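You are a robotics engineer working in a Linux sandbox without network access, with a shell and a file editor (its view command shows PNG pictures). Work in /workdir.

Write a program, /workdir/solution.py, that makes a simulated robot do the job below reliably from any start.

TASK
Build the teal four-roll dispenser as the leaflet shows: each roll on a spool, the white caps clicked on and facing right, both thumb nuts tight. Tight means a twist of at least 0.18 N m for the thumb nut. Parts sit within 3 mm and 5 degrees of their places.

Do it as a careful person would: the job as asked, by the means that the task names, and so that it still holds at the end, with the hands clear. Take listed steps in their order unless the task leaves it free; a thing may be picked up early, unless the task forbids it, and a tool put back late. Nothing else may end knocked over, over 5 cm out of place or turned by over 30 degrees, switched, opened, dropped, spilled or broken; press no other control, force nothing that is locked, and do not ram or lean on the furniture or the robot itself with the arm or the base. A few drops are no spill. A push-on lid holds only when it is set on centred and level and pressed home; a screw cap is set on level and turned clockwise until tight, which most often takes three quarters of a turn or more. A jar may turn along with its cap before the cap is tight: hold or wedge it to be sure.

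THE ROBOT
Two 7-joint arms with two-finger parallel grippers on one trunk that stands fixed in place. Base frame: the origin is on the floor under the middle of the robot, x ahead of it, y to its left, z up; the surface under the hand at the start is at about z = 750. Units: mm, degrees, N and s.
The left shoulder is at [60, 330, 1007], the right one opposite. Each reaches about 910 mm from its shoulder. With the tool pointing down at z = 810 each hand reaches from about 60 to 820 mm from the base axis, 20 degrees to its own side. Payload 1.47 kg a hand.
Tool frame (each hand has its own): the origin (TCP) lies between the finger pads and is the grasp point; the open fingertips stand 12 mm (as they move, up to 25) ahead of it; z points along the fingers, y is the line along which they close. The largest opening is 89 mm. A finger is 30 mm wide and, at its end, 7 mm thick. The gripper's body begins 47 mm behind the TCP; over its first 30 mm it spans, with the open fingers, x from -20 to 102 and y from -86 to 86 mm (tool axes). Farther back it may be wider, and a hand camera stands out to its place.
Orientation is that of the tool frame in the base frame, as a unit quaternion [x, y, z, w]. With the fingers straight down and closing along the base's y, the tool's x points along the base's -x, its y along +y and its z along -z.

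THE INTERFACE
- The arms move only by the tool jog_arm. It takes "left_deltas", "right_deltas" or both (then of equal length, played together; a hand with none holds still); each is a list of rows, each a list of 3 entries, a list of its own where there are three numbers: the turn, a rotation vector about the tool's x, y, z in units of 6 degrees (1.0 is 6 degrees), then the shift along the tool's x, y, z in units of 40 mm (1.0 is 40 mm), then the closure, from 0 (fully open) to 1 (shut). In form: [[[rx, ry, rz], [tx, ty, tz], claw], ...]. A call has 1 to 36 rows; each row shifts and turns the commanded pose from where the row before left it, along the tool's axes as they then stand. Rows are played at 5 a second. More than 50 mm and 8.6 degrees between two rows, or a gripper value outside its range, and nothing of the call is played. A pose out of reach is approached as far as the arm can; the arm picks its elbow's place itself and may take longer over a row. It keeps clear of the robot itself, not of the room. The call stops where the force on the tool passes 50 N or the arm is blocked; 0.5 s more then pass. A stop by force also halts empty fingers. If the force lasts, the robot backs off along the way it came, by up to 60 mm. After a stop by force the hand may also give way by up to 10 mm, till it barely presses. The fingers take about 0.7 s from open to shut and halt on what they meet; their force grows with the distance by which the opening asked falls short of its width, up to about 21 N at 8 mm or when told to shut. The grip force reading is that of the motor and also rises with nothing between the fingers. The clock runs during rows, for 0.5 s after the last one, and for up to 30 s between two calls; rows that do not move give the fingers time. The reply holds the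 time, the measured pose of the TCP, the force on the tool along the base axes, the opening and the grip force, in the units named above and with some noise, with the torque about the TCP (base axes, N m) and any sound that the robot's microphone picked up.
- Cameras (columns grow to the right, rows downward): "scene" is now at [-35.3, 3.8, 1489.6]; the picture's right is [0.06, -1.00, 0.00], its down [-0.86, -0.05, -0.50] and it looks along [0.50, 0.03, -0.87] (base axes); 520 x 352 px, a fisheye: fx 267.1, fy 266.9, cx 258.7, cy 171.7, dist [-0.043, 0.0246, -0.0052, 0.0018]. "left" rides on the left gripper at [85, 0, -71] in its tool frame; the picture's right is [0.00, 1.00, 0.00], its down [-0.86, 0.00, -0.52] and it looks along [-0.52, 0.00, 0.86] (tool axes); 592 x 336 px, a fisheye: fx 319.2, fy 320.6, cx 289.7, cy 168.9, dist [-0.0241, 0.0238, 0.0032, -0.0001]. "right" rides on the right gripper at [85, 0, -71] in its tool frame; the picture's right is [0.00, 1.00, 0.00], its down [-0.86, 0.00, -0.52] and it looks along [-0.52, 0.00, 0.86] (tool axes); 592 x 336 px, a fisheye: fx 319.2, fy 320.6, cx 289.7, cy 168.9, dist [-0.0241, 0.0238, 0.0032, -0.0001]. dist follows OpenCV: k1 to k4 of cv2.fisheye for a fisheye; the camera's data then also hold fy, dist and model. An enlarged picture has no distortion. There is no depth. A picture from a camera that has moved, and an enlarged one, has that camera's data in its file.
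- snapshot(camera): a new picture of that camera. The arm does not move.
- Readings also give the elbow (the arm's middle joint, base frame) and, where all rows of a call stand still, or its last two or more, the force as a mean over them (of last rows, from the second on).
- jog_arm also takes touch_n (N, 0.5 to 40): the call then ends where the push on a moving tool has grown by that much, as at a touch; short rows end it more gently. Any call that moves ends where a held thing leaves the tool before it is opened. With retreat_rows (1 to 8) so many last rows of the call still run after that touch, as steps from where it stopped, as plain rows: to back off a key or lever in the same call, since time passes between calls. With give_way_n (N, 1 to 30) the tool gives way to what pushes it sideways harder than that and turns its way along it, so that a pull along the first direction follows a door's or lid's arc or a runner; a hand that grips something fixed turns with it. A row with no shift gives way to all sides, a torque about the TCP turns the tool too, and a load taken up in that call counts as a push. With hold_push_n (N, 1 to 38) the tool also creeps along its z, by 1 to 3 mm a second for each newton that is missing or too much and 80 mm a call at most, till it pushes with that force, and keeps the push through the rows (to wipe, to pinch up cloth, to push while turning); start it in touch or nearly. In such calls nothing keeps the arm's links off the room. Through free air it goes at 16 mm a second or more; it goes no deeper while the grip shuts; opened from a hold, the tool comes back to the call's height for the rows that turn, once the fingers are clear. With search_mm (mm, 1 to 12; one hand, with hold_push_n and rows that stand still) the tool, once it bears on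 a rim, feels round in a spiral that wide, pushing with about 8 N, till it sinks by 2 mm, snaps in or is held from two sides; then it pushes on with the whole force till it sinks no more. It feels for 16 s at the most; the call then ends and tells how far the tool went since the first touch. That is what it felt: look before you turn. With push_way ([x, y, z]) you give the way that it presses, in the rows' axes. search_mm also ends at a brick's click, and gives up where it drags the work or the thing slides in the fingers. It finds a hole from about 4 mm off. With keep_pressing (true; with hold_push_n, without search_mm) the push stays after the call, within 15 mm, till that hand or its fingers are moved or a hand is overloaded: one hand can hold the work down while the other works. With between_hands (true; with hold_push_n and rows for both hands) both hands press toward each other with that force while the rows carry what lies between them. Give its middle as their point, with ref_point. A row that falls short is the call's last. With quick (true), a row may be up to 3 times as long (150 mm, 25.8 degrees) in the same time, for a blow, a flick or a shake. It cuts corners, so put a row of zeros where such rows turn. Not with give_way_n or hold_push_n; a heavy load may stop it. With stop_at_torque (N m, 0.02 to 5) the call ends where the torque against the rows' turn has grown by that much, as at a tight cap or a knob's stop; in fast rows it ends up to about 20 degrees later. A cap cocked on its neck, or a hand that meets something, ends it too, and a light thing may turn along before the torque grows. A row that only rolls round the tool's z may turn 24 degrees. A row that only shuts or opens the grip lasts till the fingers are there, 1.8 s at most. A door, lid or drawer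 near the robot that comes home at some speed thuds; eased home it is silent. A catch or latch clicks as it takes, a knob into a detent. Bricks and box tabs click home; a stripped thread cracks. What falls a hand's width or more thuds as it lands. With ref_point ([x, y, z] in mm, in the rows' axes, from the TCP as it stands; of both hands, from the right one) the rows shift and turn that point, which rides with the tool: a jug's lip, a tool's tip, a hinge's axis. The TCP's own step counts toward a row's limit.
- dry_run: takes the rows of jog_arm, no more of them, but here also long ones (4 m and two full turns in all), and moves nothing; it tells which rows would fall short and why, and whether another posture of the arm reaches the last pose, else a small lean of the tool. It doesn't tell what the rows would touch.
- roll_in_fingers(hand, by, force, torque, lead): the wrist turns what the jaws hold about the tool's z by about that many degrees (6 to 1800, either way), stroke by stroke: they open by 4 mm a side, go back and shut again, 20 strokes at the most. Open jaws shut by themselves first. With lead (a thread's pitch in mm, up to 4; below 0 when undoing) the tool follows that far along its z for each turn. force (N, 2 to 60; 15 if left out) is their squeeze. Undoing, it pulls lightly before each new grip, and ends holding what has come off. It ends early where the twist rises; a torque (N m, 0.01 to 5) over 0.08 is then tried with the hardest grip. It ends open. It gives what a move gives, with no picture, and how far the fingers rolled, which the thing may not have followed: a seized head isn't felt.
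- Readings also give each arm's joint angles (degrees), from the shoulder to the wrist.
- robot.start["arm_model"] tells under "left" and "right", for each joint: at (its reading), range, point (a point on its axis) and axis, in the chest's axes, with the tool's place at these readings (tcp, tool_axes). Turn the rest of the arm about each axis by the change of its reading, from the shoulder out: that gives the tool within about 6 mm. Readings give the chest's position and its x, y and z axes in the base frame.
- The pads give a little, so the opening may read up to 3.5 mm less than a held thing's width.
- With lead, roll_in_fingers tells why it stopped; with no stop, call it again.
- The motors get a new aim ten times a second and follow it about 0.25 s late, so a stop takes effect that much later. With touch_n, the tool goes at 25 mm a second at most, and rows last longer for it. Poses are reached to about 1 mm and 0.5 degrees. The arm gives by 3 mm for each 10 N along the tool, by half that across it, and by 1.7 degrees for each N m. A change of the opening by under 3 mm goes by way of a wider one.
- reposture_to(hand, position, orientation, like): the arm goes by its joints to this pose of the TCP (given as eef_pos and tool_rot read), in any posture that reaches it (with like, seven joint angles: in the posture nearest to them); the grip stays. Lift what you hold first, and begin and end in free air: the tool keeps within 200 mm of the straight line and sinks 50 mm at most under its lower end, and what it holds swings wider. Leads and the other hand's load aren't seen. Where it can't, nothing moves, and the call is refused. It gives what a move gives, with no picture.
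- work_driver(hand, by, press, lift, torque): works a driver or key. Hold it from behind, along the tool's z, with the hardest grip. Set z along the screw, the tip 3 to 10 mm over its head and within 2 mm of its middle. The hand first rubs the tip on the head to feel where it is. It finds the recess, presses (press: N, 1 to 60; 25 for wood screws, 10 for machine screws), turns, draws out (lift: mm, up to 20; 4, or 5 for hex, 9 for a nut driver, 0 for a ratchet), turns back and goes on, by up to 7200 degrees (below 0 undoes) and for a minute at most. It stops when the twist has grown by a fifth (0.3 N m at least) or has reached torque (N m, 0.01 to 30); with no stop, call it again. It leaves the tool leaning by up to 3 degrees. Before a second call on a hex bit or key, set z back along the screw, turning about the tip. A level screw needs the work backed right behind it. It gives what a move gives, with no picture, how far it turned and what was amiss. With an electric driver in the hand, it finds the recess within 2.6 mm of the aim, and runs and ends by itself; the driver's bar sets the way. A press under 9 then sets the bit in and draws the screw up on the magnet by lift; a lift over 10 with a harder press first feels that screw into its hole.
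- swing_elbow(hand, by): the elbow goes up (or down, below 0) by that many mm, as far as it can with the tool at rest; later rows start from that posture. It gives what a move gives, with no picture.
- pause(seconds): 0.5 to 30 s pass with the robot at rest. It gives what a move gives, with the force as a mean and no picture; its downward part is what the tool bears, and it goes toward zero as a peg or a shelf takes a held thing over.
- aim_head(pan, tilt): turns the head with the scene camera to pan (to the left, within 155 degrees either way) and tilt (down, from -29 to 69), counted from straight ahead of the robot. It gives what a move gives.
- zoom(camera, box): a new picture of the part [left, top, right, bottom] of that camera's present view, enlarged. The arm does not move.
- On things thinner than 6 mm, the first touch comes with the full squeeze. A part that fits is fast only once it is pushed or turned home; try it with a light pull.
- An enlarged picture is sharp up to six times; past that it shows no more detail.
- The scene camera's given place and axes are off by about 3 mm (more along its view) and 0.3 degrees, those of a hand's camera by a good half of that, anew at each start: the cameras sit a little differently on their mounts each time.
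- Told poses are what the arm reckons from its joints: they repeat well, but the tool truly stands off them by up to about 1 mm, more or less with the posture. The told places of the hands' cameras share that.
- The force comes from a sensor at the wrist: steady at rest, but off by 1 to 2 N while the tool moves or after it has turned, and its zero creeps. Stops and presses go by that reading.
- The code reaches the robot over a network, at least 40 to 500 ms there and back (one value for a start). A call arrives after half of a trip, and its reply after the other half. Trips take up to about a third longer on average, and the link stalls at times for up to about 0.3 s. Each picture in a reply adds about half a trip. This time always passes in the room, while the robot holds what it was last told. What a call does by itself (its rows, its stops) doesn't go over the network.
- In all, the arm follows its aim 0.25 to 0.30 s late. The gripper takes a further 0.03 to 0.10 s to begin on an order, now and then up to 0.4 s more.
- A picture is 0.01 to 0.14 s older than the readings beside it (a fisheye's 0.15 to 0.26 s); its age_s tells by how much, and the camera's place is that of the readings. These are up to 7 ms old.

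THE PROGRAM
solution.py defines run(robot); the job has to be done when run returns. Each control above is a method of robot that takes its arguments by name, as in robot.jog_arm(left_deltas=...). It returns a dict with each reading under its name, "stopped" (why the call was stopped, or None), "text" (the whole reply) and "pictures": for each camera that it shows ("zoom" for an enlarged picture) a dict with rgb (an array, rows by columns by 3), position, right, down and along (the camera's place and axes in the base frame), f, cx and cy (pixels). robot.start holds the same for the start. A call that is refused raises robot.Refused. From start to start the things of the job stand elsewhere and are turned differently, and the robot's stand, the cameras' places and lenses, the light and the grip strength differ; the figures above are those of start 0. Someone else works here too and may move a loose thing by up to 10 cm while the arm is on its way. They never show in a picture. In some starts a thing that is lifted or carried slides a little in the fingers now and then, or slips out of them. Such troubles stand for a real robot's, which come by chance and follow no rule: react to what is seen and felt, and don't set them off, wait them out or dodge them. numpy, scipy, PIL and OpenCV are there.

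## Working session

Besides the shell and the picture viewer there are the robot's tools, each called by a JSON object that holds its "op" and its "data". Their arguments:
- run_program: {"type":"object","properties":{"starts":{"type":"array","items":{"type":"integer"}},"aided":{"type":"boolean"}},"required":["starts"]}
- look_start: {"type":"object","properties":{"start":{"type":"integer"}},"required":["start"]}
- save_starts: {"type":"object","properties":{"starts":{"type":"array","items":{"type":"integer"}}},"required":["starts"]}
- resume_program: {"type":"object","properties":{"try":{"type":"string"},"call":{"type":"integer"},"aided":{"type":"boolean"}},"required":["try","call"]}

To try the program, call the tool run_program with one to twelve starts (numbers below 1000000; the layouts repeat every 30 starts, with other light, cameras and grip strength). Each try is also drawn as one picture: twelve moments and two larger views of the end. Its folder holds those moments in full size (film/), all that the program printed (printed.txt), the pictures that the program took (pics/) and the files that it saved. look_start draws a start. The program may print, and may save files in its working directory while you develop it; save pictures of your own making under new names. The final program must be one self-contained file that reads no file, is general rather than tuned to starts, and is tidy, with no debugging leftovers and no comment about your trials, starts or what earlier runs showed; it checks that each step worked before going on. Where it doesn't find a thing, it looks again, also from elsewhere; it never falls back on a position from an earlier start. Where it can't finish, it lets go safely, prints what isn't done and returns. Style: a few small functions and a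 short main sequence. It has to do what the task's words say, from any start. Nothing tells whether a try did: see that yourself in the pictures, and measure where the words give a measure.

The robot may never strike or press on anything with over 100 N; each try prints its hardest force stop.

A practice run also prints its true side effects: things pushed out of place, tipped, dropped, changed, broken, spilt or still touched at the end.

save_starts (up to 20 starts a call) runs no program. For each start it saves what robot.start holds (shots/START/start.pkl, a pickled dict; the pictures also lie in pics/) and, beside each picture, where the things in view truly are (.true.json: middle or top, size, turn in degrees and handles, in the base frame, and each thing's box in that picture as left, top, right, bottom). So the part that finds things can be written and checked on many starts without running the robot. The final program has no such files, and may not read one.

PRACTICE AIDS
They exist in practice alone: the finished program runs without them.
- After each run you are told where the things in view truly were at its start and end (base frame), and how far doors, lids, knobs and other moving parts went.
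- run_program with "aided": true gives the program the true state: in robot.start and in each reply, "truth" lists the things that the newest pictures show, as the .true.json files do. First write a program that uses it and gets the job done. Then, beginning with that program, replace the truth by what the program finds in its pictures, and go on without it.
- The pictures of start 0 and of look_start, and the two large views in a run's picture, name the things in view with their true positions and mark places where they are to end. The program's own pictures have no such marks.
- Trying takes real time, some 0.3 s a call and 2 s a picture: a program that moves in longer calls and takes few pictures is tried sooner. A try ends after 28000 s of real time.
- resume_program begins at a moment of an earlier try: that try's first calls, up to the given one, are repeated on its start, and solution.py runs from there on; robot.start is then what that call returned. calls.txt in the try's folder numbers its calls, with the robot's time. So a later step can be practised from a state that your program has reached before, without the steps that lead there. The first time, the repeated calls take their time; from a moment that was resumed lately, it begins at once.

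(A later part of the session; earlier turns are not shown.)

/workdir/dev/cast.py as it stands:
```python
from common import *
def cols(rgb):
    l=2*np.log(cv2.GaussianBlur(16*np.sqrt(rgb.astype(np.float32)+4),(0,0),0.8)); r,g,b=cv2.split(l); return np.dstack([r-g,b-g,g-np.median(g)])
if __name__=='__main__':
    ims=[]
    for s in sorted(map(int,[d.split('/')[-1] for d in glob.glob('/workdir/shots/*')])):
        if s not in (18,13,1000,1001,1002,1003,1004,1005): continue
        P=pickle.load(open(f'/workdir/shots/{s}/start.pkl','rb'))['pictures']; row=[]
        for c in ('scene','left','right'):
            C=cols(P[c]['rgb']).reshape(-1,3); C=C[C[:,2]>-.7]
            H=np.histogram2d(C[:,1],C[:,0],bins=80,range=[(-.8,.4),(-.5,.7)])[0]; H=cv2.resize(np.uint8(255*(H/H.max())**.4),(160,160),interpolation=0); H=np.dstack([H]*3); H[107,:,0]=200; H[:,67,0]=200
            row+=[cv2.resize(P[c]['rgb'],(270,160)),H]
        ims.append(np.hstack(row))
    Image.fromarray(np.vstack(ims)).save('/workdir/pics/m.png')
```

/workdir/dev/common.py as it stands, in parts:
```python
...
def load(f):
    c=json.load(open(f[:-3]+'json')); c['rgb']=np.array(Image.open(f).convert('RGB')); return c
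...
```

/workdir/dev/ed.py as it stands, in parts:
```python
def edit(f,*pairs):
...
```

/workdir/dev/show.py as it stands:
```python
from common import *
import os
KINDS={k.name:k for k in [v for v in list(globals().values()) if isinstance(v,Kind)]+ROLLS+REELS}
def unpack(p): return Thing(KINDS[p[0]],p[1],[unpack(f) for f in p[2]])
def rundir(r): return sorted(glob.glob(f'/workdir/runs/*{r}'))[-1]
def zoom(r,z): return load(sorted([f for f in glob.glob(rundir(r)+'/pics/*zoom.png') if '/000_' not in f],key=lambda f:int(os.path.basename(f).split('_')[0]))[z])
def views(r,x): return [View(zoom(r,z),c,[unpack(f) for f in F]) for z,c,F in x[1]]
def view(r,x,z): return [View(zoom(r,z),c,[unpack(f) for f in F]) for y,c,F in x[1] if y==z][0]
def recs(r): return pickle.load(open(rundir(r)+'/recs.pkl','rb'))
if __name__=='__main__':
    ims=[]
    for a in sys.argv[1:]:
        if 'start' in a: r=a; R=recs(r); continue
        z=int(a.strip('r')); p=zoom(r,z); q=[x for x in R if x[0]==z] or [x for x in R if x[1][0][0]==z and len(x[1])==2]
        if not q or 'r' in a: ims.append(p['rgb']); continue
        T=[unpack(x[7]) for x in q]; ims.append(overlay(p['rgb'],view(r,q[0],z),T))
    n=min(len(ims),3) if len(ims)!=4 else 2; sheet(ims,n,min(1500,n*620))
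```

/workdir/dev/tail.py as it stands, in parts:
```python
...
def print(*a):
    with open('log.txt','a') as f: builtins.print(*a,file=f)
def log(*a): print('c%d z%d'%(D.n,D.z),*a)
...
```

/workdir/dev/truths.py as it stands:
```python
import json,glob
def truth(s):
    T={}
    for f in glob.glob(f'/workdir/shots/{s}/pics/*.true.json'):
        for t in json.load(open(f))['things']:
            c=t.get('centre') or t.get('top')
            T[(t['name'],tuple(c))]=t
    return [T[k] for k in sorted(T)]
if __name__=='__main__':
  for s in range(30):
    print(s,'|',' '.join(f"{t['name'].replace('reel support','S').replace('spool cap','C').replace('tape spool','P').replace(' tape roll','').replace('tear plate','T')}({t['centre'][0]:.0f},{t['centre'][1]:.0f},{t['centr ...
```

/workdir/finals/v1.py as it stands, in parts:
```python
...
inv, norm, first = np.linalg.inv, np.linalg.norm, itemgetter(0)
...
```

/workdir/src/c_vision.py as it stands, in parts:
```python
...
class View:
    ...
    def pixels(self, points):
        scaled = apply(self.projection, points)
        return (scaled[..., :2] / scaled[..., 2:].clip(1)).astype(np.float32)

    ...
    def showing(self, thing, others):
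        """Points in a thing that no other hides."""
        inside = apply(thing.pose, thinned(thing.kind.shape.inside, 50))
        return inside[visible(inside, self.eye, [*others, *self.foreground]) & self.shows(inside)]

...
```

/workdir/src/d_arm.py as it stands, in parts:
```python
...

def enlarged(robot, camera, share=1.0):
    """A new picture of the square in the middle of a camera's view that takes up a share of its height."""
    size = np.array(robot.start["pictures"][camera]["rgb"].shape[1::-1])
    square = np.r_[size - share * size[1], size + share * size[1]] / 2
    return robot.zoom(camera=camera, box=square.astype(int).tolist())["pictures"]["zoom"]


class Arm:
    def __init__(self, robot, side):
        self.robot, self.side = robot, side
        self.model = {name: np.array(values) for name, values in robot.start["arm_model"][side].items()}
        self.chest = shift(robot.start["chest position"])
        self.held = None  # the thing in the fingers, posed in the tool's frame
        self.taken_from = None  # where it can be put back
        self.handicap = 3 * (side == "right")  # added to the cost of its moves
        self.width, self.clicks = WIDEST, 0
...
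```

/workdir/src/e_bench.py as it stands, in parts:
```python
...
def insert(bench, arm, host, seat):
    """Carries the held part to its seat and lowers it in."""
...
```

View /workdir/pics/m.png

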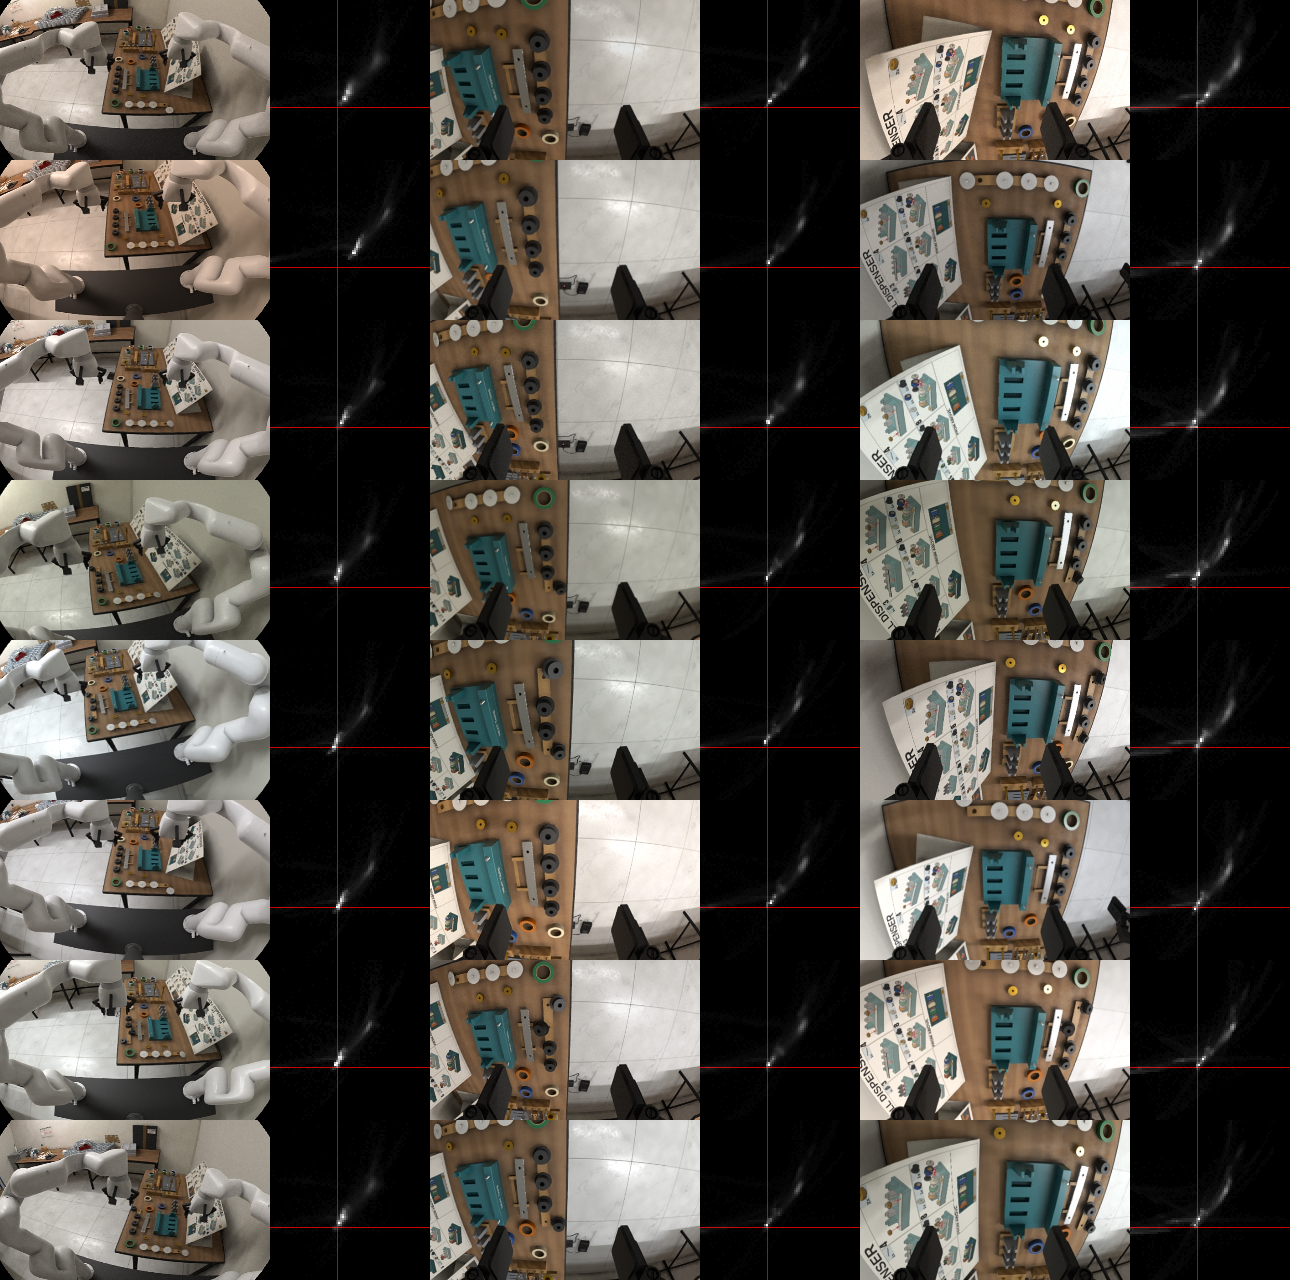

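```bash
cd /workdir && cat > /tmp/t.py <<'E'
import sys; sys.path.insert(0,'/workdir/dev')
from show import *
from cast import cols
def white(rgb):
    p=rgb[rgb.max(2)<250]+4.0; p=p[p[:,2]>=np.percentile(p[:,2],90)]; w=np.median(p/p[:,1:2],axis=0); return np.log(w)[[0,2]]
for d in sorted(glob.glob('/workdir/runs/04[23]*')):
    r=d.split('/')[-1]; S=pickle.load(open(d+'/start.pkl','rb')); G={}
    for x in recs(r):
        if x[3][0] in('cap','support','spool') and x[6]>.5 and len(x[1])==1:
            cam='scene' if not x[1][0][2] else 'left' if norm(x[1][0][1]-[y for y in recs(r) if y[3][0]=='cap' and y[1][0][2]][0][1][0][1])<.01 else 'right'
            if len(G.get(cam,[]))>7: continue
            v=views(r,x)[0]; t=unpack(x[7]); c,w=v.pixels(v.showing(t,[])).astype(int).T
            G.setdefault(cam,[]).append(np.median(v.colours[w,c],axis=0)[:2])
    print(r[4:],*['%s %s res %s sd %.2f'%(c[0],white(S['pictures'][c]['rgb']),np.median(G[c],axis=0)-white(S['pictures'][c]['rgb']),np.std(G[c],axis=0).max()) for c in ('scene','left','right') if c in G])
E
python /tmp/t.py
```

```text
start10 s [-0.03 -0.01] res [ 0.01 -0.03] sd 0.00 l [-0.06  0.01] res [ 0.01 -0.05] sd 0.35 r [-0.02 -0.03] res [-0.04  0.06] sd 0.01
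start13 s [ 0.06 -0.06] res [ 0.02 -0.03] sd 0.00 l [ 0.02 -0.04] res [ 0.02 -0.03] sd 0.38 r [ 0.07 -0.08] res [-0.03  0.06] sd 0.01
start15 s [ 0.03 -0.01] res [ 0.02 -0.03] sd 0.01 l [-0.04  0.01] res [-0.01  0.01] sd 0.03 r [ 0. -0.] res [-0.02  0.03] sd 0.01
start19 s [0.01 0.  ] res [ 0.02 -0.03] sd 0.00 l [-0.04  0.05] res [ 0.02 -0.03] sd 0.34 r [-0.02  0.01] res [-0.04  0.06] sd 0.01
start5 s [-0.02  0.02] res [ 0.02 -0.03] sd 0.01 l [-0.05  0.03] res [ 0.02 -0.05] sd 0.33 r [-0.05  0.04] res [-0.03  0.04] sd 0.01
start7 s [-0.01 -0.04] res [ 0.02 -0.04] sd 0.01 l [ 0.   -0.06] res [ 0.02 -0.05] sd 0.28 r [-0.01 -0.05] res [-0.01  0.02] sd 0.02
start16 s [-0.02 -0.03] res [ 0.01 -0.03] sd 0.00 l [ 0.02 -0.03] res [0. 0.] sd 0.42 r [ 0.05 -0.09] res [-0.01  0.05] sd 0.01
start18
start21 s [0.03 0.01] res [ 0.02 -0.03] sd 0.01 l [-0.06  0.04] res [ 0.02 -0.03] sd 0.35 r [-0.04  0.03] res [-0.03  0.07] sd 0.01
start23 s [-0.03  0.02] res [ 0.01 -0.03] sd 0.00 l [-0.03  0.02] res [ 0.   -0.02] sd 0.54 r [-0.04  0.02] res [-0.01  0.03] sd 0.01
start24 s [-0.03  0.02] res [ 0.01 -0.03] sd 0.00 l [0.   0.01] res [ 0.01 -0.02] sd 0.34 r [-0.17  0.1 ] res [-0.02  0.03] sd 0.01
start27 s [-0.01  0.01] res [ 0.02 -0.03] sd 0.00 l [ 0.02 -0.  ] res [ 0.02 -0.03] sd 0.37 r [ 0.03 -0.01] res [-0.02  0.05] sd 0.02
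start3 s [-0.01  0.02] res [ 0.02 -0.04] sd 0.00 l [-0.02  0.  ] res [-0.01  0.02] sd 0.35 r [-0.    0.01] res [0.   0.02] sd 0.02
start9 s [-0.03 -0.02] res [ 0.01 -0.03] sd 0.00 l [-0.01  0.  ] res [-0.01  0.01] sd 0.03 r [-0.02 -0.01] res [-0.04  0.05] sd 0.01
```

```bash
cd /workdir && cat > dev/cams.py <<'E'
from common import *
def white(rgb):
    p=rgb[rgb.max(2)<250]+4.0; p=p[p[:,2]>=np.percentile(p[:,2],90)]; w=np.median(p/p[:,1:2],axis=0); return np.log(w)[[0,2]]
def stats(rgb):
    g=rgb[...,1].astype(np.float32); lap=abs(cv2.filter2D(g,-1,np.outer([1,-2,1],[1,-2,1])/6.))
    gr=lambda s:np.hypot(*[cv2.Sobel(cv2.GaussianBlur(g,(0,0),s),-1,*o) for o in((1,0),(0,1))])
    a,b=gr(.1),gr(1.5); m=b>np.percentile(b,97)
    w=white(rgb); L=np.log(cv2.blur(rgb+4.,(3,3))); C=np.dstack([L[...,0]-L[...,1],L[...,2]-L[...,1]])-w
    wood=np.median(C[norm(C-(.22,-.28),axis=2)<.15],axis=0)
    return [*w,*wood,np.median(g[norm(C-(.22,-.28),axis=2)<.15]),(rgb.max(2)>=250).mean(),lap[(b<np.median(b))&(g>20)&(g<240)].mean(),a[m].mean()/b[m].mean()]
S=sorted(map(int,[d.split('/')[-1] for d in glob.glob('/workdir/shots/*')]))
for c in('scene','left','right'):
    A=np.array([stats(pickle.load(open(f'/workdir/shots/{s}/start.pkl','rb'))['pictures'][c]['rgb']) for s in S])
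    for k,n in enumerate('wr wb woodr woodb level sat noise sharp'.split()):
        o=np.argsort(A[:,k]); print(c,n,*['%d:%.2f'%(S[i],A[i,k]) for i in o[:3]],'| %.2f |'%np.median(A[:,k]),*['%d:%.2f'%(S[i],A[i,k]) for i in o[-3:]])
E
python dev/cams.py
```

```text
scene wr 1018:-0.06 1016:-0.06 1008:-0.05 | -0.00 | 26:0.05 13:0.06 18:0.13
scene wb 18:-0.10 26:-0.07 1001:-0.07 | -0.01 | 29:0.02 1:0.04 1016:0.06
scene woodr 10:0.22 29:0.22 22:0.22 | 0.23 | 1003:0.24 2:0.24 1004:0.24
scene woodb 26:-0.29 28:-0.29 17:-0.28 | -0.27 | 1015:-0.26 1008:-0.26 1:-0.26
scene level 19:57.00 17:58.00 16:61.00 | 72.00 | 29:87.00 10:90.00 20:98.00
scene sat 0:0.00 8:0.00 17:0.00 | 0.00 | 1019:0.02 1002:0.04 20:0.09
scene noise 0:0.33 16:0.36 1017:0.36 | 0.60 | 11:0.95 13:0.99 1015:1.04
scene sharp 4:1.53 16:1.54 11:1.54 | 1.61 | 1000:1.72 29:1.73 18:1.74
left wr 1018:-0.13 10:-0.06 21:-0.06 | -0.00 | 17:0.04 6:0.05 1007:0.10
left wb 1007:-0.11 6:-0.09 1012:-0.07 | -0.01 | 12:0.06 1018:0.06 1:0.09
left woodr 10:0.22 22:0.23 1009:0.23 | 0.24 | 1007:0.25 13:0.25 1004:0.25
left woodb 1007:-0.30 26:-0.30 13:-0.30 | -0.28 | 1009:-0.27 12:-0.27 1:-0.26
left level 24:60.00 1006:63.00 1018:63.00 | 77.50 | 1003:100.00 1009:101.00 1010:105.00
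left sat 3:0.00 7:0.00 11:0.00 | 0.00 | 1010:0.10 1003:0.12 1009:0.24
left noise 3:0.31 27:0.35 1015:0.35 | 0.56 | 1010:0.90 1000:0.94 1016:0.96
left sharp 18:1.39 5:1.40 29:1.40 | 1.51 | 1004:1.60 1008:1.62 10:1.62
right wr 24:-0.17 1006:-0.06 5:-0.05 | 0.00 | 13:0.07 2:0.08 1019:0.15
right wb 1019:-0.12 6:-0.12 26:-0.11 | -0.03 | 5:0.04 1006:0.04 24:0.10
right woodr 21:0.19 9:0.20 1016:0.20 | 0.22 | 1004:0.24 17:0.24 2:0.25
right woodb 0:-0.28 25:-0.28 22:-0.28 | -0.24 | 1016:-0.22 19:-0.22 21:-0.20
right level 1015:65.00 18:70.00 1006:71.00 | 87.50 | 28:108.00 1019:110.00 1010:114.00
right sat 22:0.00 1001:0.00 18:0.00 | 0.01 | 1009:0.11 1008:0.13 1019:0.26
right noise 4:0.32 1019:0.33 0:0.34 | 0.54 | 22:0.92 1008:0.95 13:0.95
right sharp 4:1.43 1008:1.49 2:1.49 | 1.65 | 1010:1.77 1014:1.78 25:1.80
```

```bash
cd /workdir && for k in leaflet base support; do echo -n "$k: "; for f in runs/03[2-9]*/log.txt runs/04*/log.txt; do grep -m1 "see $k" $f | awk '{printf "%s ", $5}'; done; echo; done; grep -B8 -m1 RESCUE runs/042_start13/log.txt | cut -c1-150; sed -n '/STEP making the green/,$p' runs/043_start9/log.txt | grep -v -E "plan|weak" | cut -c1-150 | sed -n 1,125p
```

```text
leaflet: 0.75 0.79 0.71 0.85 0.84 0.76 0.83 0.79 0.83 0.78 0.89 0.69 0.89 0.71 0.84 0.81 0.85 0.83 0.81 0.81 0.68 0.45 0.79 0.90 0.84 0.83 0.76 0.84 
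base: 0.82 0.80 0.84 0.82 0.81 0.83 0.83 0.83 0.76 0.78 0.62 0.78 0.62 0.78 0.74 0.66 0.72 0.71 0.67 0.59 0.79 0.65 0.70 0.69 0.70 0.66 0.69 0.77 
support: 0.55 0.56 0.55 0.53 0.54 0.54 0.52 0.53 0.53 0.60 0.55 0.54 0.55 0.52 0.57 0.47 0.54 0.56 0.55 0.56 0.54 0.31 0.54 0.57 0.56 0.54 0.56 0.55 
c76 z12    jog_ touch_n=6 [ 677.8 -123.4  832.5] F [ 0.  -0.1 -0.7] w 14.0
c83 z13   see support 0.82 [ 535.9 -110.6  818.7] t0.7 moved [-0.  -0.2 -3.4] ERR [-0.1 -1.6 -1.3] t0
c83 z13   see base 0.82 [ 535.1 -109.8  749.8] t0.1 moved [-0.1  0.2 -0. ] 
c83 z13   target [ 535.3 -110.6  813.5]
c85 z13    jog_ touch_n=4 [ 535.6 -110.5  812.7] F [-0.6 -2.4  0.3] w 14.0
c89 z14   see base 0.79 [ 535.2 -109.6  749.9] t0.1 moved [0.1 0.1 0.1] 
c89 z14   see support 0.90 [ 535.5 -109.7  786.8] t0.1 moved [ 0.4  0.1 -0. ] ERR [ 0.5 -0.7 -0.2] t0
c89 z14 STEP support 3 t=140 cpu=39
c95 z15   plan 11.3 right support [ 761.3 -113.7  821. ] z [ 0. -0. -1.] cam [-0.  1. -0.] w 14 RESCUE
c494 z69 STEP making the green reel t=790 cpu=170
c508 z71   see green roll 0.85 [299.   89.2 759.3] t0.6 moved [0.5 0.2 0.2] ERR [-0.   1.2  0.3] t0
c510 z71    jog_ touch_n=8 [298.3  89.2 774.2] F [0.1 0.3 0.3] w 69.4
c512 z71    jog_ touch_n=6 [298.8  89.3 799.5] F [ 0.2 -0.1 -1.1] w 57.3
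c518 z72   see green roll 0.82 [430.4  34.  809.6] t0.5 moved [ 1.3  0.  -0.2] ERR [-0.6  1.  -0.4] t1
c518 z72   see spool 0.83 [429.4  34.2 775.4] t0.0 moved [-1.5  0.7 -0. ] ERR [-1.6  1.2 -0.9] t0
c518 z72   target [427.5  34.  790.1]
c520 z72    jog_ touch_n=4 [427.7  33.7 809.7] F [-0.3  0.3  0.6] w 57.3 row 9: touch
c521 z72    jog_ hold_push_n=5 [428.3  33.5 808.7] F [-0.5 -0.3  4.9] w 57.3
c522 z72    jog_ hold_push_n=5 search_mm=3 [428.2  33.6 790.5] F [ 0.7 -0.8  0.9] w 57.3 the left went: [-0.2, 0.2, -18.3] row 8: sank
c526 z73   see green roll 0.91 [428.2  34.6 775.2] t0.2 moved [-1.3  0.4  0.3] ERR [-0.8  0.6  0.2] t0
c531 z74   see cap 0.78 [ 322.9 -196.3  767.3] t0.3 moved [-0.3 -0.9  0.2] ERR [-0.1  0.7  0.8] t0
c533 z74    jog_ touch_n=8 [ 322.5 -196.3  786.4] F [-0.3 -0.1  0.1] w 60.5
c535 z74    jog_ touch_n=6 [ 322.5 -196.2  811.8] F [ 0.1 -0.1 -0.3] w 48.0
c542 z75   see cap 0.68 [427.5  34.5 821.2] t1.4 moved [ 0.2 -0.9 -0.2] ERR [-0.6  0.5 -0.3] t2
c542 z75   see green roll 0.83 [428.8  34.9 774.9] t0.0 moved [0.6 0.3 0. ] ERR [-0.2  0.9 -0.1] t0
c542 z75   target [428.1  35.9 806.4]
c544 z75    jog_ touch_n=4 [428.8  35.4 808.7] F [ 0.1 -0.8  0.7] w 47.6 row 13: touch
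c548 z76   see cap 0.75 [429.3  34.2 788.6] t0.7 moved [ 0.5 -0.6  1.8] ERR [0.3 1.3 0.1] t0
c551 z76    jog_ touch_n=8 [429.   34.3 817.9] F [-0.1  0.2 -0.2] w 14.4
c552 z76    jog_ hold_push_n=20 [431.3  32.6 814.4] F [-4.3  3.9 20.1] w 14.8 heard: snap
c556 z77   see cap 0.77 [430.1  33.9 788.3] t4.4 moved [ 0.8 -0.3 -0.3] ERR [0.  1.  0.8] t0
c556 z77 STEP hanging the green reel t=882 cpu=179
c567 z79   see green reel 0.74 [429.1  33.  775.9] t0.2 moved [ 0.3 -1.8  1. ] ERR [-0.9 -1.   0.9] t0
c569 z79    jog_ touch_n=8 [422.   32.2 792.1] F [-0.1 -0.1  0. ] w 69.8
c571 z79    jog_ touch_n=6 [421.5  32.1 817.2] F [ 0.3 -0.3 -0.8] w 58.1
c579 z80   see green reel 0.62 [ 554.3 -206.6  846. ] t89.3 moved [ 0.7 -0.1 -1.4] ERR [-0.7  0.4 -1. ] t90
c579 z80   see base 0.59 [ 532.5 -207.4  749.9] t0.1 moved [-0.5  0.2 -0.3] 
c579 z80   target [ 536.9 -207.2  814.4]
c581 z80    jog_ touch_n=4 [ 532.3 -206.7  844.1] F [ 0.1  0.  -0.2] w 58.1
c582 z80    jog_ touch_n=4 [ 528.4 -207.   844.5] F [ 0.6  0.2 -0.8] w 58.1
c583 z80    jog_ touch_n=4 [ 534.6 -207.   844. ] F [ 0.   0.2 -0.8] w 58.1
c584 z80    jog_ touch_n=4 [ 536.3 -207.3  837.9] F [ 0.4 -0.3 -0.9] w 58.1
c585 z80    jog_ touch_n=4 [ 537.1 -207.7  814.6] F [-0.1 -0.1  0.2] w 58.1
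c589 z81   see base 0.61 [ 532.3 -207.5  749.6] t0.0 moved [-0.1 -0.1 -0.2] 
c589 z81   see green reel 0.72 [ 554.  -207.4  805.3] t90.2 moved [-0.3 -0.1 -0.8] ERR [-1.   0.6  0.3] t90
c589 z81 STEP making the cream reel t=933 cpu=186
c603 z83   see cream roll 0.97 [792.6  10.4 759.3] t1.5 moved [-0.8 -0.8  0.1] ERR [-0.4  1.4  0.3] t0
c605 z83    jog_ touch_n=8 [791.8  12.1 779.2] F [-0.1 -0.1  0.6] w 69.8
c607 z83    jog_ touch_n=6 [791.9  11.8 803.9] F [ 0.2  0.5 -0.4] w 58.1
c615 z84   see cream roll 0.91 [568.2  34.6 810.6] t1.3 moved [-1.2 -0.3  0.1] ERR [ 0.2  0.6 -0.4] t2
c615 z84   see spool 0.83 [570.3  33.2 775.9] t0.8 moved [ 1.5 -1.3  0. ] ERR [ 0.3  0.2 -0.4] t0
c615 z84   target [573.7  34.  795.2]
c617 z84    jog_ touch_n=4 [573.7  33.4 795.6] F [-0.5  0.2  2.9] w 58.1
c621 z85   see cream roll 1.00 [570.2  32.9 775.3] t2.1 moved [-0.  -0.3 -0.1] ERR [ 0.2 -0.1  0.3] t0
c630 z86   see cap 0.80 [ 299.2 -265.6  763.7] t24.3 moved [ 1.9 -3.  -3.3] ERR [-0.1  0.3  1.3] t27
c632 z86    jog_ touch_n=8 [ 288.8 -266.7  783.6] F [ 0.1 -0.1 -0.3] w 60.1
c634 z86    jog_ touch_n=6 [ 285.4 -261.9  807.6] F [ 0.3  0.  -0.3] w 47.6
c643 z87   see cap 0.70 [570.   33.  820.6] t2.1 moved [-0.1 -0.9 -1.4] ERR [ 0.1  1.1 -0.9] t2
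c643 z87   see cream roll 0.91 [570.2  33.8 775.3] t0.8 moved [-0.1  0.8 -0. ] ERR [0.2 0.8 0.3] t0
c646 z88   see cap 0.72 [570.1  35.4 822.4] t1.2 moved [-0.  -0.1  0.2] ERR [ 0.1  1.4 -0.1] t1
c646 z88   see cream roll 0.94 [570.   34.2 775.3] t0.8 moved [-0.2  0.4 -0. ] ERR [-0.   1.2  0.3] t0
c646 z88   target [570.5  34.6 811.2]
c648 z88    jog_ touch_n=4 [570.7  33.9 811.6] F [-0.9 -1.3  2.8] w 47.6 heard: snap
c652 z89   see cap 0.73 [570.4  31.3 790.9] t11.2 moved [ 0.4 -3.   3.7] ERR [-0.5 -1.4  3.5] t0
making the cream reel: it does not sit right
c666 z92 SEEK cap 0.70 [571  34 788] t2 
c671 z93   see cap 0.80 [570.6  34.5 787.6] t1.0 moved [-0.7  0.1 -0.2] ERR [-0.4  1.5  0.1] t0
c673 z94   see cap 0.71 [571.1  31.1 788.6] t12.3 moved [ 0.5 -3.4  1. ] ERR [ 0.1 -1.6  1.2] t0
c676 z94    jog_ touch_n=8 [571.2  34.7 815.5] F [0.3 0.4 0.3] w 19.5
c678 z94    jog_ touch_n=6 [571.2  34.7 840.7] F [-0.2  0.3 -0.7] w 8.2
c682 z95   see cap 0.54 [570.2  37.5 821.2] t0.9 moved [-0.1  2.4 -1.3] ERR [0.2 1.4 0.7] t13
c682 z95   see cream roll 0.42 [576.2  35.9 775.3] t0.8 moved [6.2 1.7 0. ] ERR [  6.2   1.9 -33.7] t13
c685 z96   see cap 0.54 [576.   37.4 822.8] t0.2 moved [0.1 0.  0.1] ERR [1.  1.4 0.3] t14
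c685 z96   see cream roll 0.52 [582.6  48.5 775.3] t0.8 moved [ 6.5 12.6 -0. ] ERR [  7.6  14.5 -34.7] t14
c688 z97   see cap 0.53 [582.7  49.3 822. ] t3.2 moved [-0.1 -0.1 -0.2] ERR [0.6 1.2 0.5] t15
c688 z97   see cream roll 0.51 [591.3  63.5 775.3] t0.8 moved [ 8.6 15.  -0. ] ERR [  9.3  17.5 -34.7] t15
c688 z97   target [593.3  70.4 813.8]
c690 z97    jog_ touch_n=4 [593.2  70.6 813.3] F [ 0.2  0.  -0.8] w 8.2
c694 z98   see cap 0.67 [589.1  64.7 786.5] t3.1 moved [-2.2  1.  -0.8] ERR [-1.9 -2.4  5. ] t19
c697 z98    jog_ touch_n=8 [589.2  64.7 816. ] F [0.  0.1 0.3] w 13.7
c698 z98    jog_ hold_push_n=20 [592.   60.5 813.6] F [-3.2  0.2 19.9] w 14.0
making the cream reel: the cap did not click
c717 z101 SEEK cap 0.57 [591  68 783] t139 ERR [-1.2 -1.1  4.6] t17
c726 z103 SEEK spool 0.47 [773 -81 764] t150 ERR [171.3 128.8 -37.4] t90 MISSING spool
c726 z103 PEER [570.3  33.2 750. ] 320
c730 z104 PEER [ 532.3 -177.5  749.6] 320
c734 z105 PEER [531.9  -7.5 749.5] 320
c738 z106 PEER [ 362.3 -177.9  749.7] 320
c743 z107 PEER [361.9  -7.9 749.6] 320
c747 z108 PEER [ 702.3 -177.2  749.6] 320
c751 z109 PEER [701.9  -7.2 749.4] 320
c760 z111   see cream roll 0.84 [592.   68.9 770.1] t16.4 moved [ 0.7  5.4 -5.2] ERR [0.  0.9 0.1] t17
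c763 z112   see cream roll 0.86 [591.6  68.9 769.8] t17.1 moved [-0.4  0.1 -0.3] ERR [-0.4  0.9 -0.2] t17
c765 z112    jog_ touch_n=8 [591.1  73.3 784.1] F [-0.1 -0.2  0.2] w 69.8
c767 z112    jog_ touch_n=6 [588.8  74.4 809. ] F [-0.2  0.  -0.9] w 58.1
c774 z113   see cream roll 0.63 [499.3  34.6 809.7] t0.7 moved [ 0.1  0.  -0.6] ERR [-0.7  0.6 -0.3] t1
c774 z113   see spool 0.74 [499.6  34.2 775.5] t0.0 moved [-1.3  0.5 -0. ] ERR [-1.4  1.2 -0.8] t0
c774 z113   target [499.4  34.1 790.8]
c776 z113    jog_ touch_n=4 [499.7  34.4 814.4] F [ 0.3 -0.6  0.7] w 58.1 row 7: touch
c777 z113    jog_ hold_push_n=5 [499.9  34.1 814.3] F [0.1 0.  4.8] w 58.1
c778 z113    jog_ hold_push_n=5 search_mm=3 [497.   34.6 814.4] F [ 0.3 -1.4  3.4] w 58.1 the left went: [-2.7, 0.4, 0.0]
c779 z113    jog_ touch_n=6 [496.9  36.  823.7] F [-0.3  0.1 -0.6] w 58.1
c782 z114   see cream roll 0.63 [497.1  35.3 810. ] t0.0 moved [-0.  -0.  -0.1] ERR [-0.9  0.3  0. ] t0
c782 z114   see spool 0.77 [498.2  34.2 775.5] t0.0 moved [-1.4  0.  -0. ] ERR [-0.8  0.2 -0.8] t0
c782 z114   target [497.1  34.2 790.8]
c784 z114    jog_ touch_n=4 [497.2  34.4 814.5] F [-0.5  0.2  0.3] w 58.1 row 6: touch
c785 z114    jog_ hold_push_n=5 [497.6  34.  814.4] F [0.  0.7 4.3] w 58.1
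c786 z114    jog_ hold_push_n=5 search_mm=3 [496.7  36.4 814.5] F [ 1.1 -2.3  4.4] w 58.1 the left went: [-0.9, 2.3, 0.0]
c787 z114    jog_ touch_n=6 [495.6  39.3 823.2] F [-0.2 -0.3 -1.1] w 58.1
c790 z115   see cream roll 0.62 [498.   34.7 810.8] t0.3 moved [0.  0.  0.1] ERR [-1.   0.7 -0.2] t0
c790 z115   see spool 0.76 [498.5  33.7 775.5] t0.0 moved [ 0.3 -0.6 -0. ] ERR [-1.5  0.7 -0.8] t0
c790 z115   target [499.3  33.5 790.7]
c792 z115    jog_ touch_n=4 [499.5  33.8 814.5] F [ 0.5 -0.3  0.6] w 58.1 row 6: touch
c793 z115    jog_ hold_push_n=5 [499.6  33.5 814.5] F [ 0.7 -0.1  3.8] w 58.1
c794 z115    jog_ hold_push_n=5 search_mm=3 [499.8  35.9 814.2] F [-1.7 -0.2  5.6] w 58.1 the left went: [0.2, 2.4, -0.1]
c795 z115    jog_ touch_n=6 [500.2  36.7 824. ] F [ 0.1  0.2 -0.3] w 58.1
c798 z116   see cream roll 0.61 [495.2  35.  810.4] t0.2 moved [-0.   0.  -0.1] ERR [-0.8  1.  -0.6] t0
c798 z116   see spool 0.79 [499.1  34.4 775.5] t0.0 moved [ 0.6  0.7 -0. ] ERR [-0.9  0.4 -0.8] t0
c798 z116   target [496.9  34.3 790.8]
c800 z116    jog_ touch_n=4 [497.1  34.5 814.5] F [-0.2  0.2  0. ] w 58.1 row 7: touch
c801 z116    jog_ hold_push_n=5 [497.5  34.1 814.4] F [-0.2  0.7  4.9] w 58.1
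c802 z116    jog_ hold_push_n=5 search_mm=3 [497.   36.5 814.3] F [ 0.7 -1.9  5. ] w 58.1 the left went: [-0.8, 2.6, 0.0]
c803 z116    jog_ touch_n=6 [496.4  39.3 823.8] F [ 0.1 -0.1 -0.5] w 58.1
c806 z117   see cream roll 0.60 [499.5  34.9 810.4] t0.2 moved [ 0.1 -0.   0.2] ERR [-0.5  0.9  0.4] t0
c806 z117   see spool 0.76 [498.4  34.2 775.4] t0.0 moved [-0.7 -0.2 -0. ] ERR [-0.6  0.2 -0.9] t0
c806 z117   target [500.1  34.  790.6]
c808 z117    jog_ touch_n=4 [499.9  34.2 814.3] F [0.2 0.  0.5] w 58.1 row 5: touch
c809 z117    jog_ hold_push_n=5 [500.6  33.8 814.3] F [-0.3 -0.3  4.6] w 58.1
c810 z117    jog_ hold_push_n=5 search_mm=3 [500.4  36.3 814.5] F [-1.   0.4  4.8] w 58.1 the left went: [-0.1, 2.4, 0.0]
c811 z117    jog_ touch_n=6 [501.2  37.3 824. ] F [-0.3 -0.1 -0.4] w 58.1
making the cream reel: it does not go in
c815 z117    jog_ touch_n=4 [407.2 -32.5 784.9] F [ 0.1  0.1 -0.2] w 58.1 row 7: touch
c841 z120 SEEK spool 0.38 [784 -81 760] t171 ERR [181.5 127.5 -41. ] t90 cream roll 0.39 [780 -87 770] t6 ERR [373.4 -55.1   0.8] t0 MISSING spool MIS
c857 z122 SEEK spool 0.63 [408 -31 770] t178 ERR [ 0.3  0.9 10.4] t0 cream roll 0.95 [407 -31 770] t0 
```

```bash
cd /workdir && cat dev/crop.py | head -12; python dev/crop.py 043_start9 89:cap 94:cap 77:cap 76:cap
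```

```text
from show import *
# crop.py RUN z[:name] ... : raw and overlay crops round a fitted thing
ims=[];raw=[]
for a in sys.argv[1:]:
    if 'start' in a: r=a; R=recs(r); continue
    z,_,nm=a.partition(':'); z=int(z); p=zoom(r,z); q=[x for x in R if x[0]==z and nm in x[3][0]] or [x for x in R if x[1][0][0]==z and len(x[1])==2 and nm in x[3][0]]; x=max(q,key=lambda x:x[6]); t=unpack(x[7]); v=view(r,x,z)
    u=v.pixels(t.cloud()); c=(u.min(0)+u.max(0))/2; h=(u.max(0)-u.min(0)).max()*.6; s=310/h
    M=np.array([[s,0,310-s*c[0]],[0,s,310-s*c[1]]]); im=cv2.warpAffine(p['rgb'],M,(620,620),flags=cv2.INTER_CUBIC); im=np.uint8(255*(im/255)**.7); raw.append(im.copy())
    for w in v.pixels(t.outline(v.eye,[unpack(o) for o in x[4]]+v.foreground)[0]): cv2.circle(im,tuple(((w@M[:,:2].T+M[:,2])*16).astype(int).tolist()),14,(255,0,0),-1,cv2.LINE_AA,4)
    ims.append(im)
sheet(raw+ims if len(ims)<4 else ims,len(ims) if 1<len(ims)<4 else 2 if len(ims) in(1,4) else 3,1200)
```

View /workdir/pics/m.png

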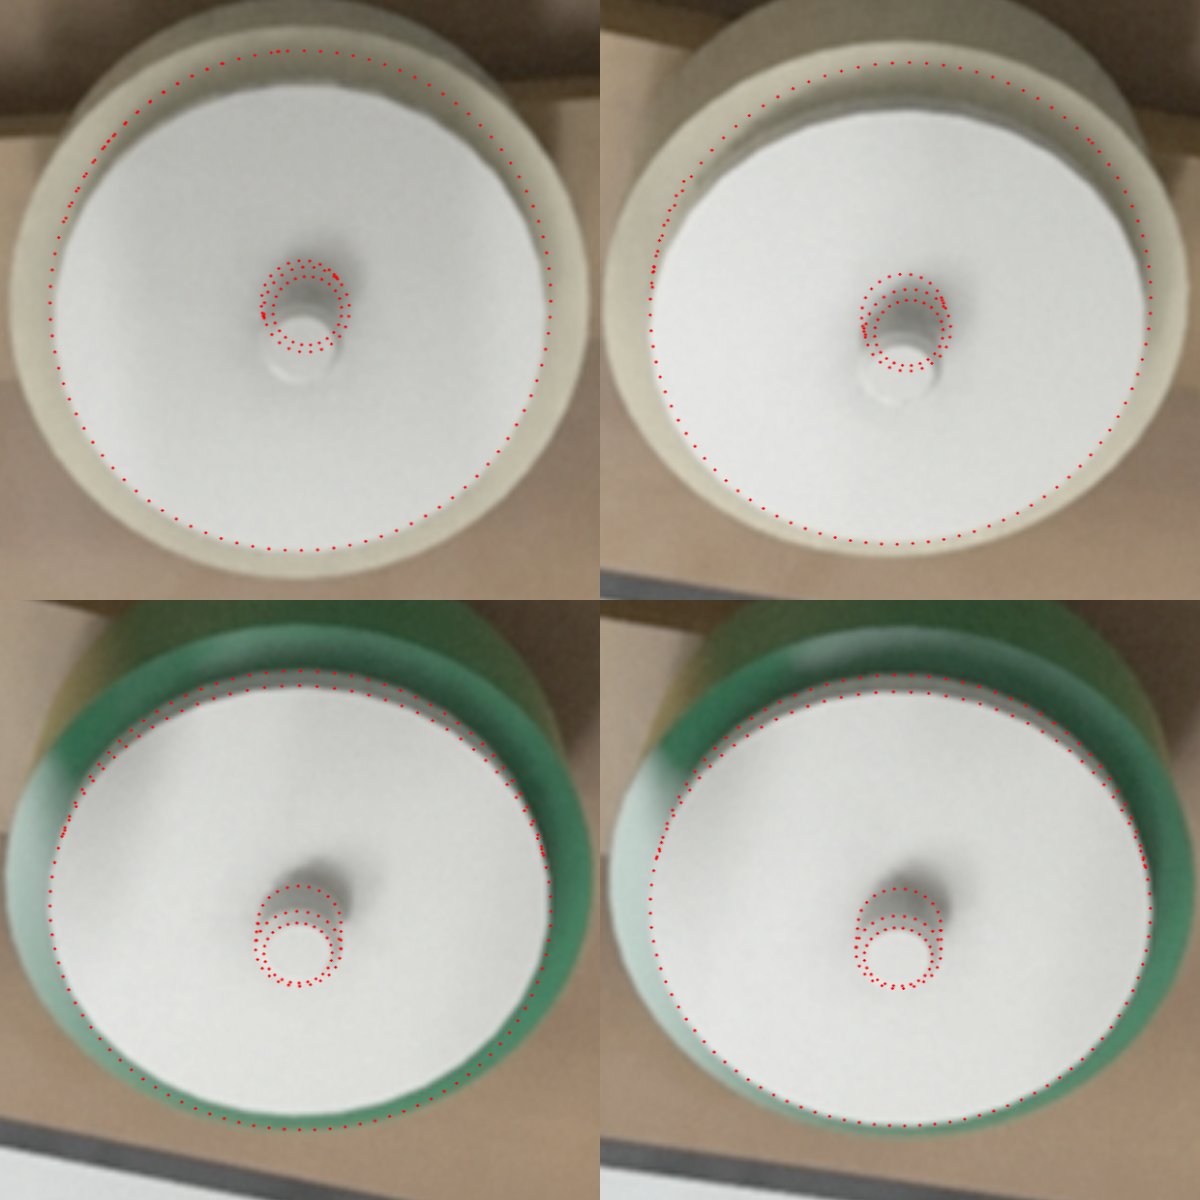

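```bash
cd /workdir && python - <<'E'
import sys; sys.path.insert(0,'dev')
from ed import edit
edit('src/d_arm.py',('def enlarged(','class Arm:'),'''def white_of(rgb):
    """A camera's colour cast: the colour of the palest things in one of its pictures."""
    pixels = rgb[rgb.max(2) < 250] + 4.0
    pixels = pixels[pixels[:, 2] >= np.percentile(pixels[:, 2], 90)]
    return np.median(pixels / pixels[:, 1:2], axis=0)


def enlarged(robot, camera, share=1.0):
    """A new picture, free of colour cast, of a square that takes up a share of the height of a camera's view."""
    wide = robot.start["pictures"][camera]["rgb"]
    size, white = np.array(wide.shape[1::-1]), white_of(wide)
    square = np.r_[size - share * size[1], size + share * size[1]] / 2
    picture = robot.zoom(camera=camera, box=square.astype(int).tolist())["pictures"]["zoom"]
    return {**picture, "rgb": (picture["rgb"] / white).clip(0, 255 / white.max())}


class Arm:''')
E
cat dev/ed.py; grep -n "class Arm" src/d_arm.py; grep -n "(0, -0.03" src/*.py | cut -c1-60; grep -n -B12 "^c885 " runs/034_start12/log.txt | cut -c1-130 | grep -v plan
```

```text
def edit(f,*pairs):
    f='/workdir/'+f; s=open(f).read()
    for a,b in zip(pairs[::2],pairs[1::2]):
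        if isinstance(a,tuple):
            i=s.index(a[0]); j=s.index(a[1],i+1) if a[1] else len(s); s=s[:i]+b+s[j:]
        else:
            assert s.count(a)==1,(s.count(a),a); s=s.replace(a,b)
    open(f,'w').write(s)
52:class Arm:class Arm:
src/b_kit.py:100:LEAFLET = Kind("leaflet", Shape([box((-214,
src/b_kit.py:110:    "support", Shape(*horn(0, -31, -17, 31)
src/b_kit.py:117:    (0, -0.03, 0.5), rests=(*tilts(0, 15), 
src/b_kit.py:127:    (0, -0.03, -0.8), ROUND, tilts(0, 19, 1
src/b_kit.py:131:    (0, -0.03, 0.7), ROUND, tilts(0, 23, 16
269-c861 z131    jog_ touch_n=8 [375.5  57.  777.4] F [ 0.  -0.1  0. ] w 60.1
270-c869 z132   see cap 0.73 [569.1 133.6 822.2] t1.7 moved [ 1.1  0.5 -0.7] ERR [-1.9 -0.3 -3.3] t178
271-c869 z132   see spool 0.82 [569.6 133.8 776.2] t2.1 moved [-0.1  0.2 -0. ] ERR [-1.3  1.  -0.1] t0
272-c872 z133   see cap 0.75 [568.3 133.3 822.9] t2.0 moved [0. 0. 0.] ERR [-1.7 -0.7 -3.6] t177
273-c872 z133   see spool 0.82 [569.7 133.9 776.2] t2.0 moved [ 0.1  0.  -0. ] ERR [-1.2  1.  -0.1] t0
274-c875 z134   see cap 0.76 [568.1 133.1 823. ] t1.9 moved [-0. -0. -0.] ERR [-0.9 -0.9 -3.5] t177
275-c875 z134   see spool 0.82 [569.8 133.7 776.2] t2.0 moved [ 0.  -0.2  0. ] ERR [-1.2  0.9 -0.1] t0
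276-c875 z134   target [568.6 132.  807.8]
277-c877 z134    jog_ touch_n=4 [569.2 131.7 808.9] F [-0.8  0.3  3.3] w 48.0
278-c881 z135   see spool 0.72 [570.1 133.6 776.3] t2.0 moved [ 0.3 -0.1  0.1] ERR [-0.9  0.8  0. ] t0
279-c881 z135   see cap 0.80 [569.1 132.5 787.6] t0.9 moved [-0.6 -0.8 -0. ] ERR [-1.  -0.5 -2.9] t180
280-c884 z135    jog_ touch_n=8 [569.  132.7 817. ] F [-0.1  0.2  0. ] w 13.6
281:c885 z135    jog_ hold_push_n=20 [571.7 131.5 814.4] F [-5.7  2.3 20. ] w 13.6
```

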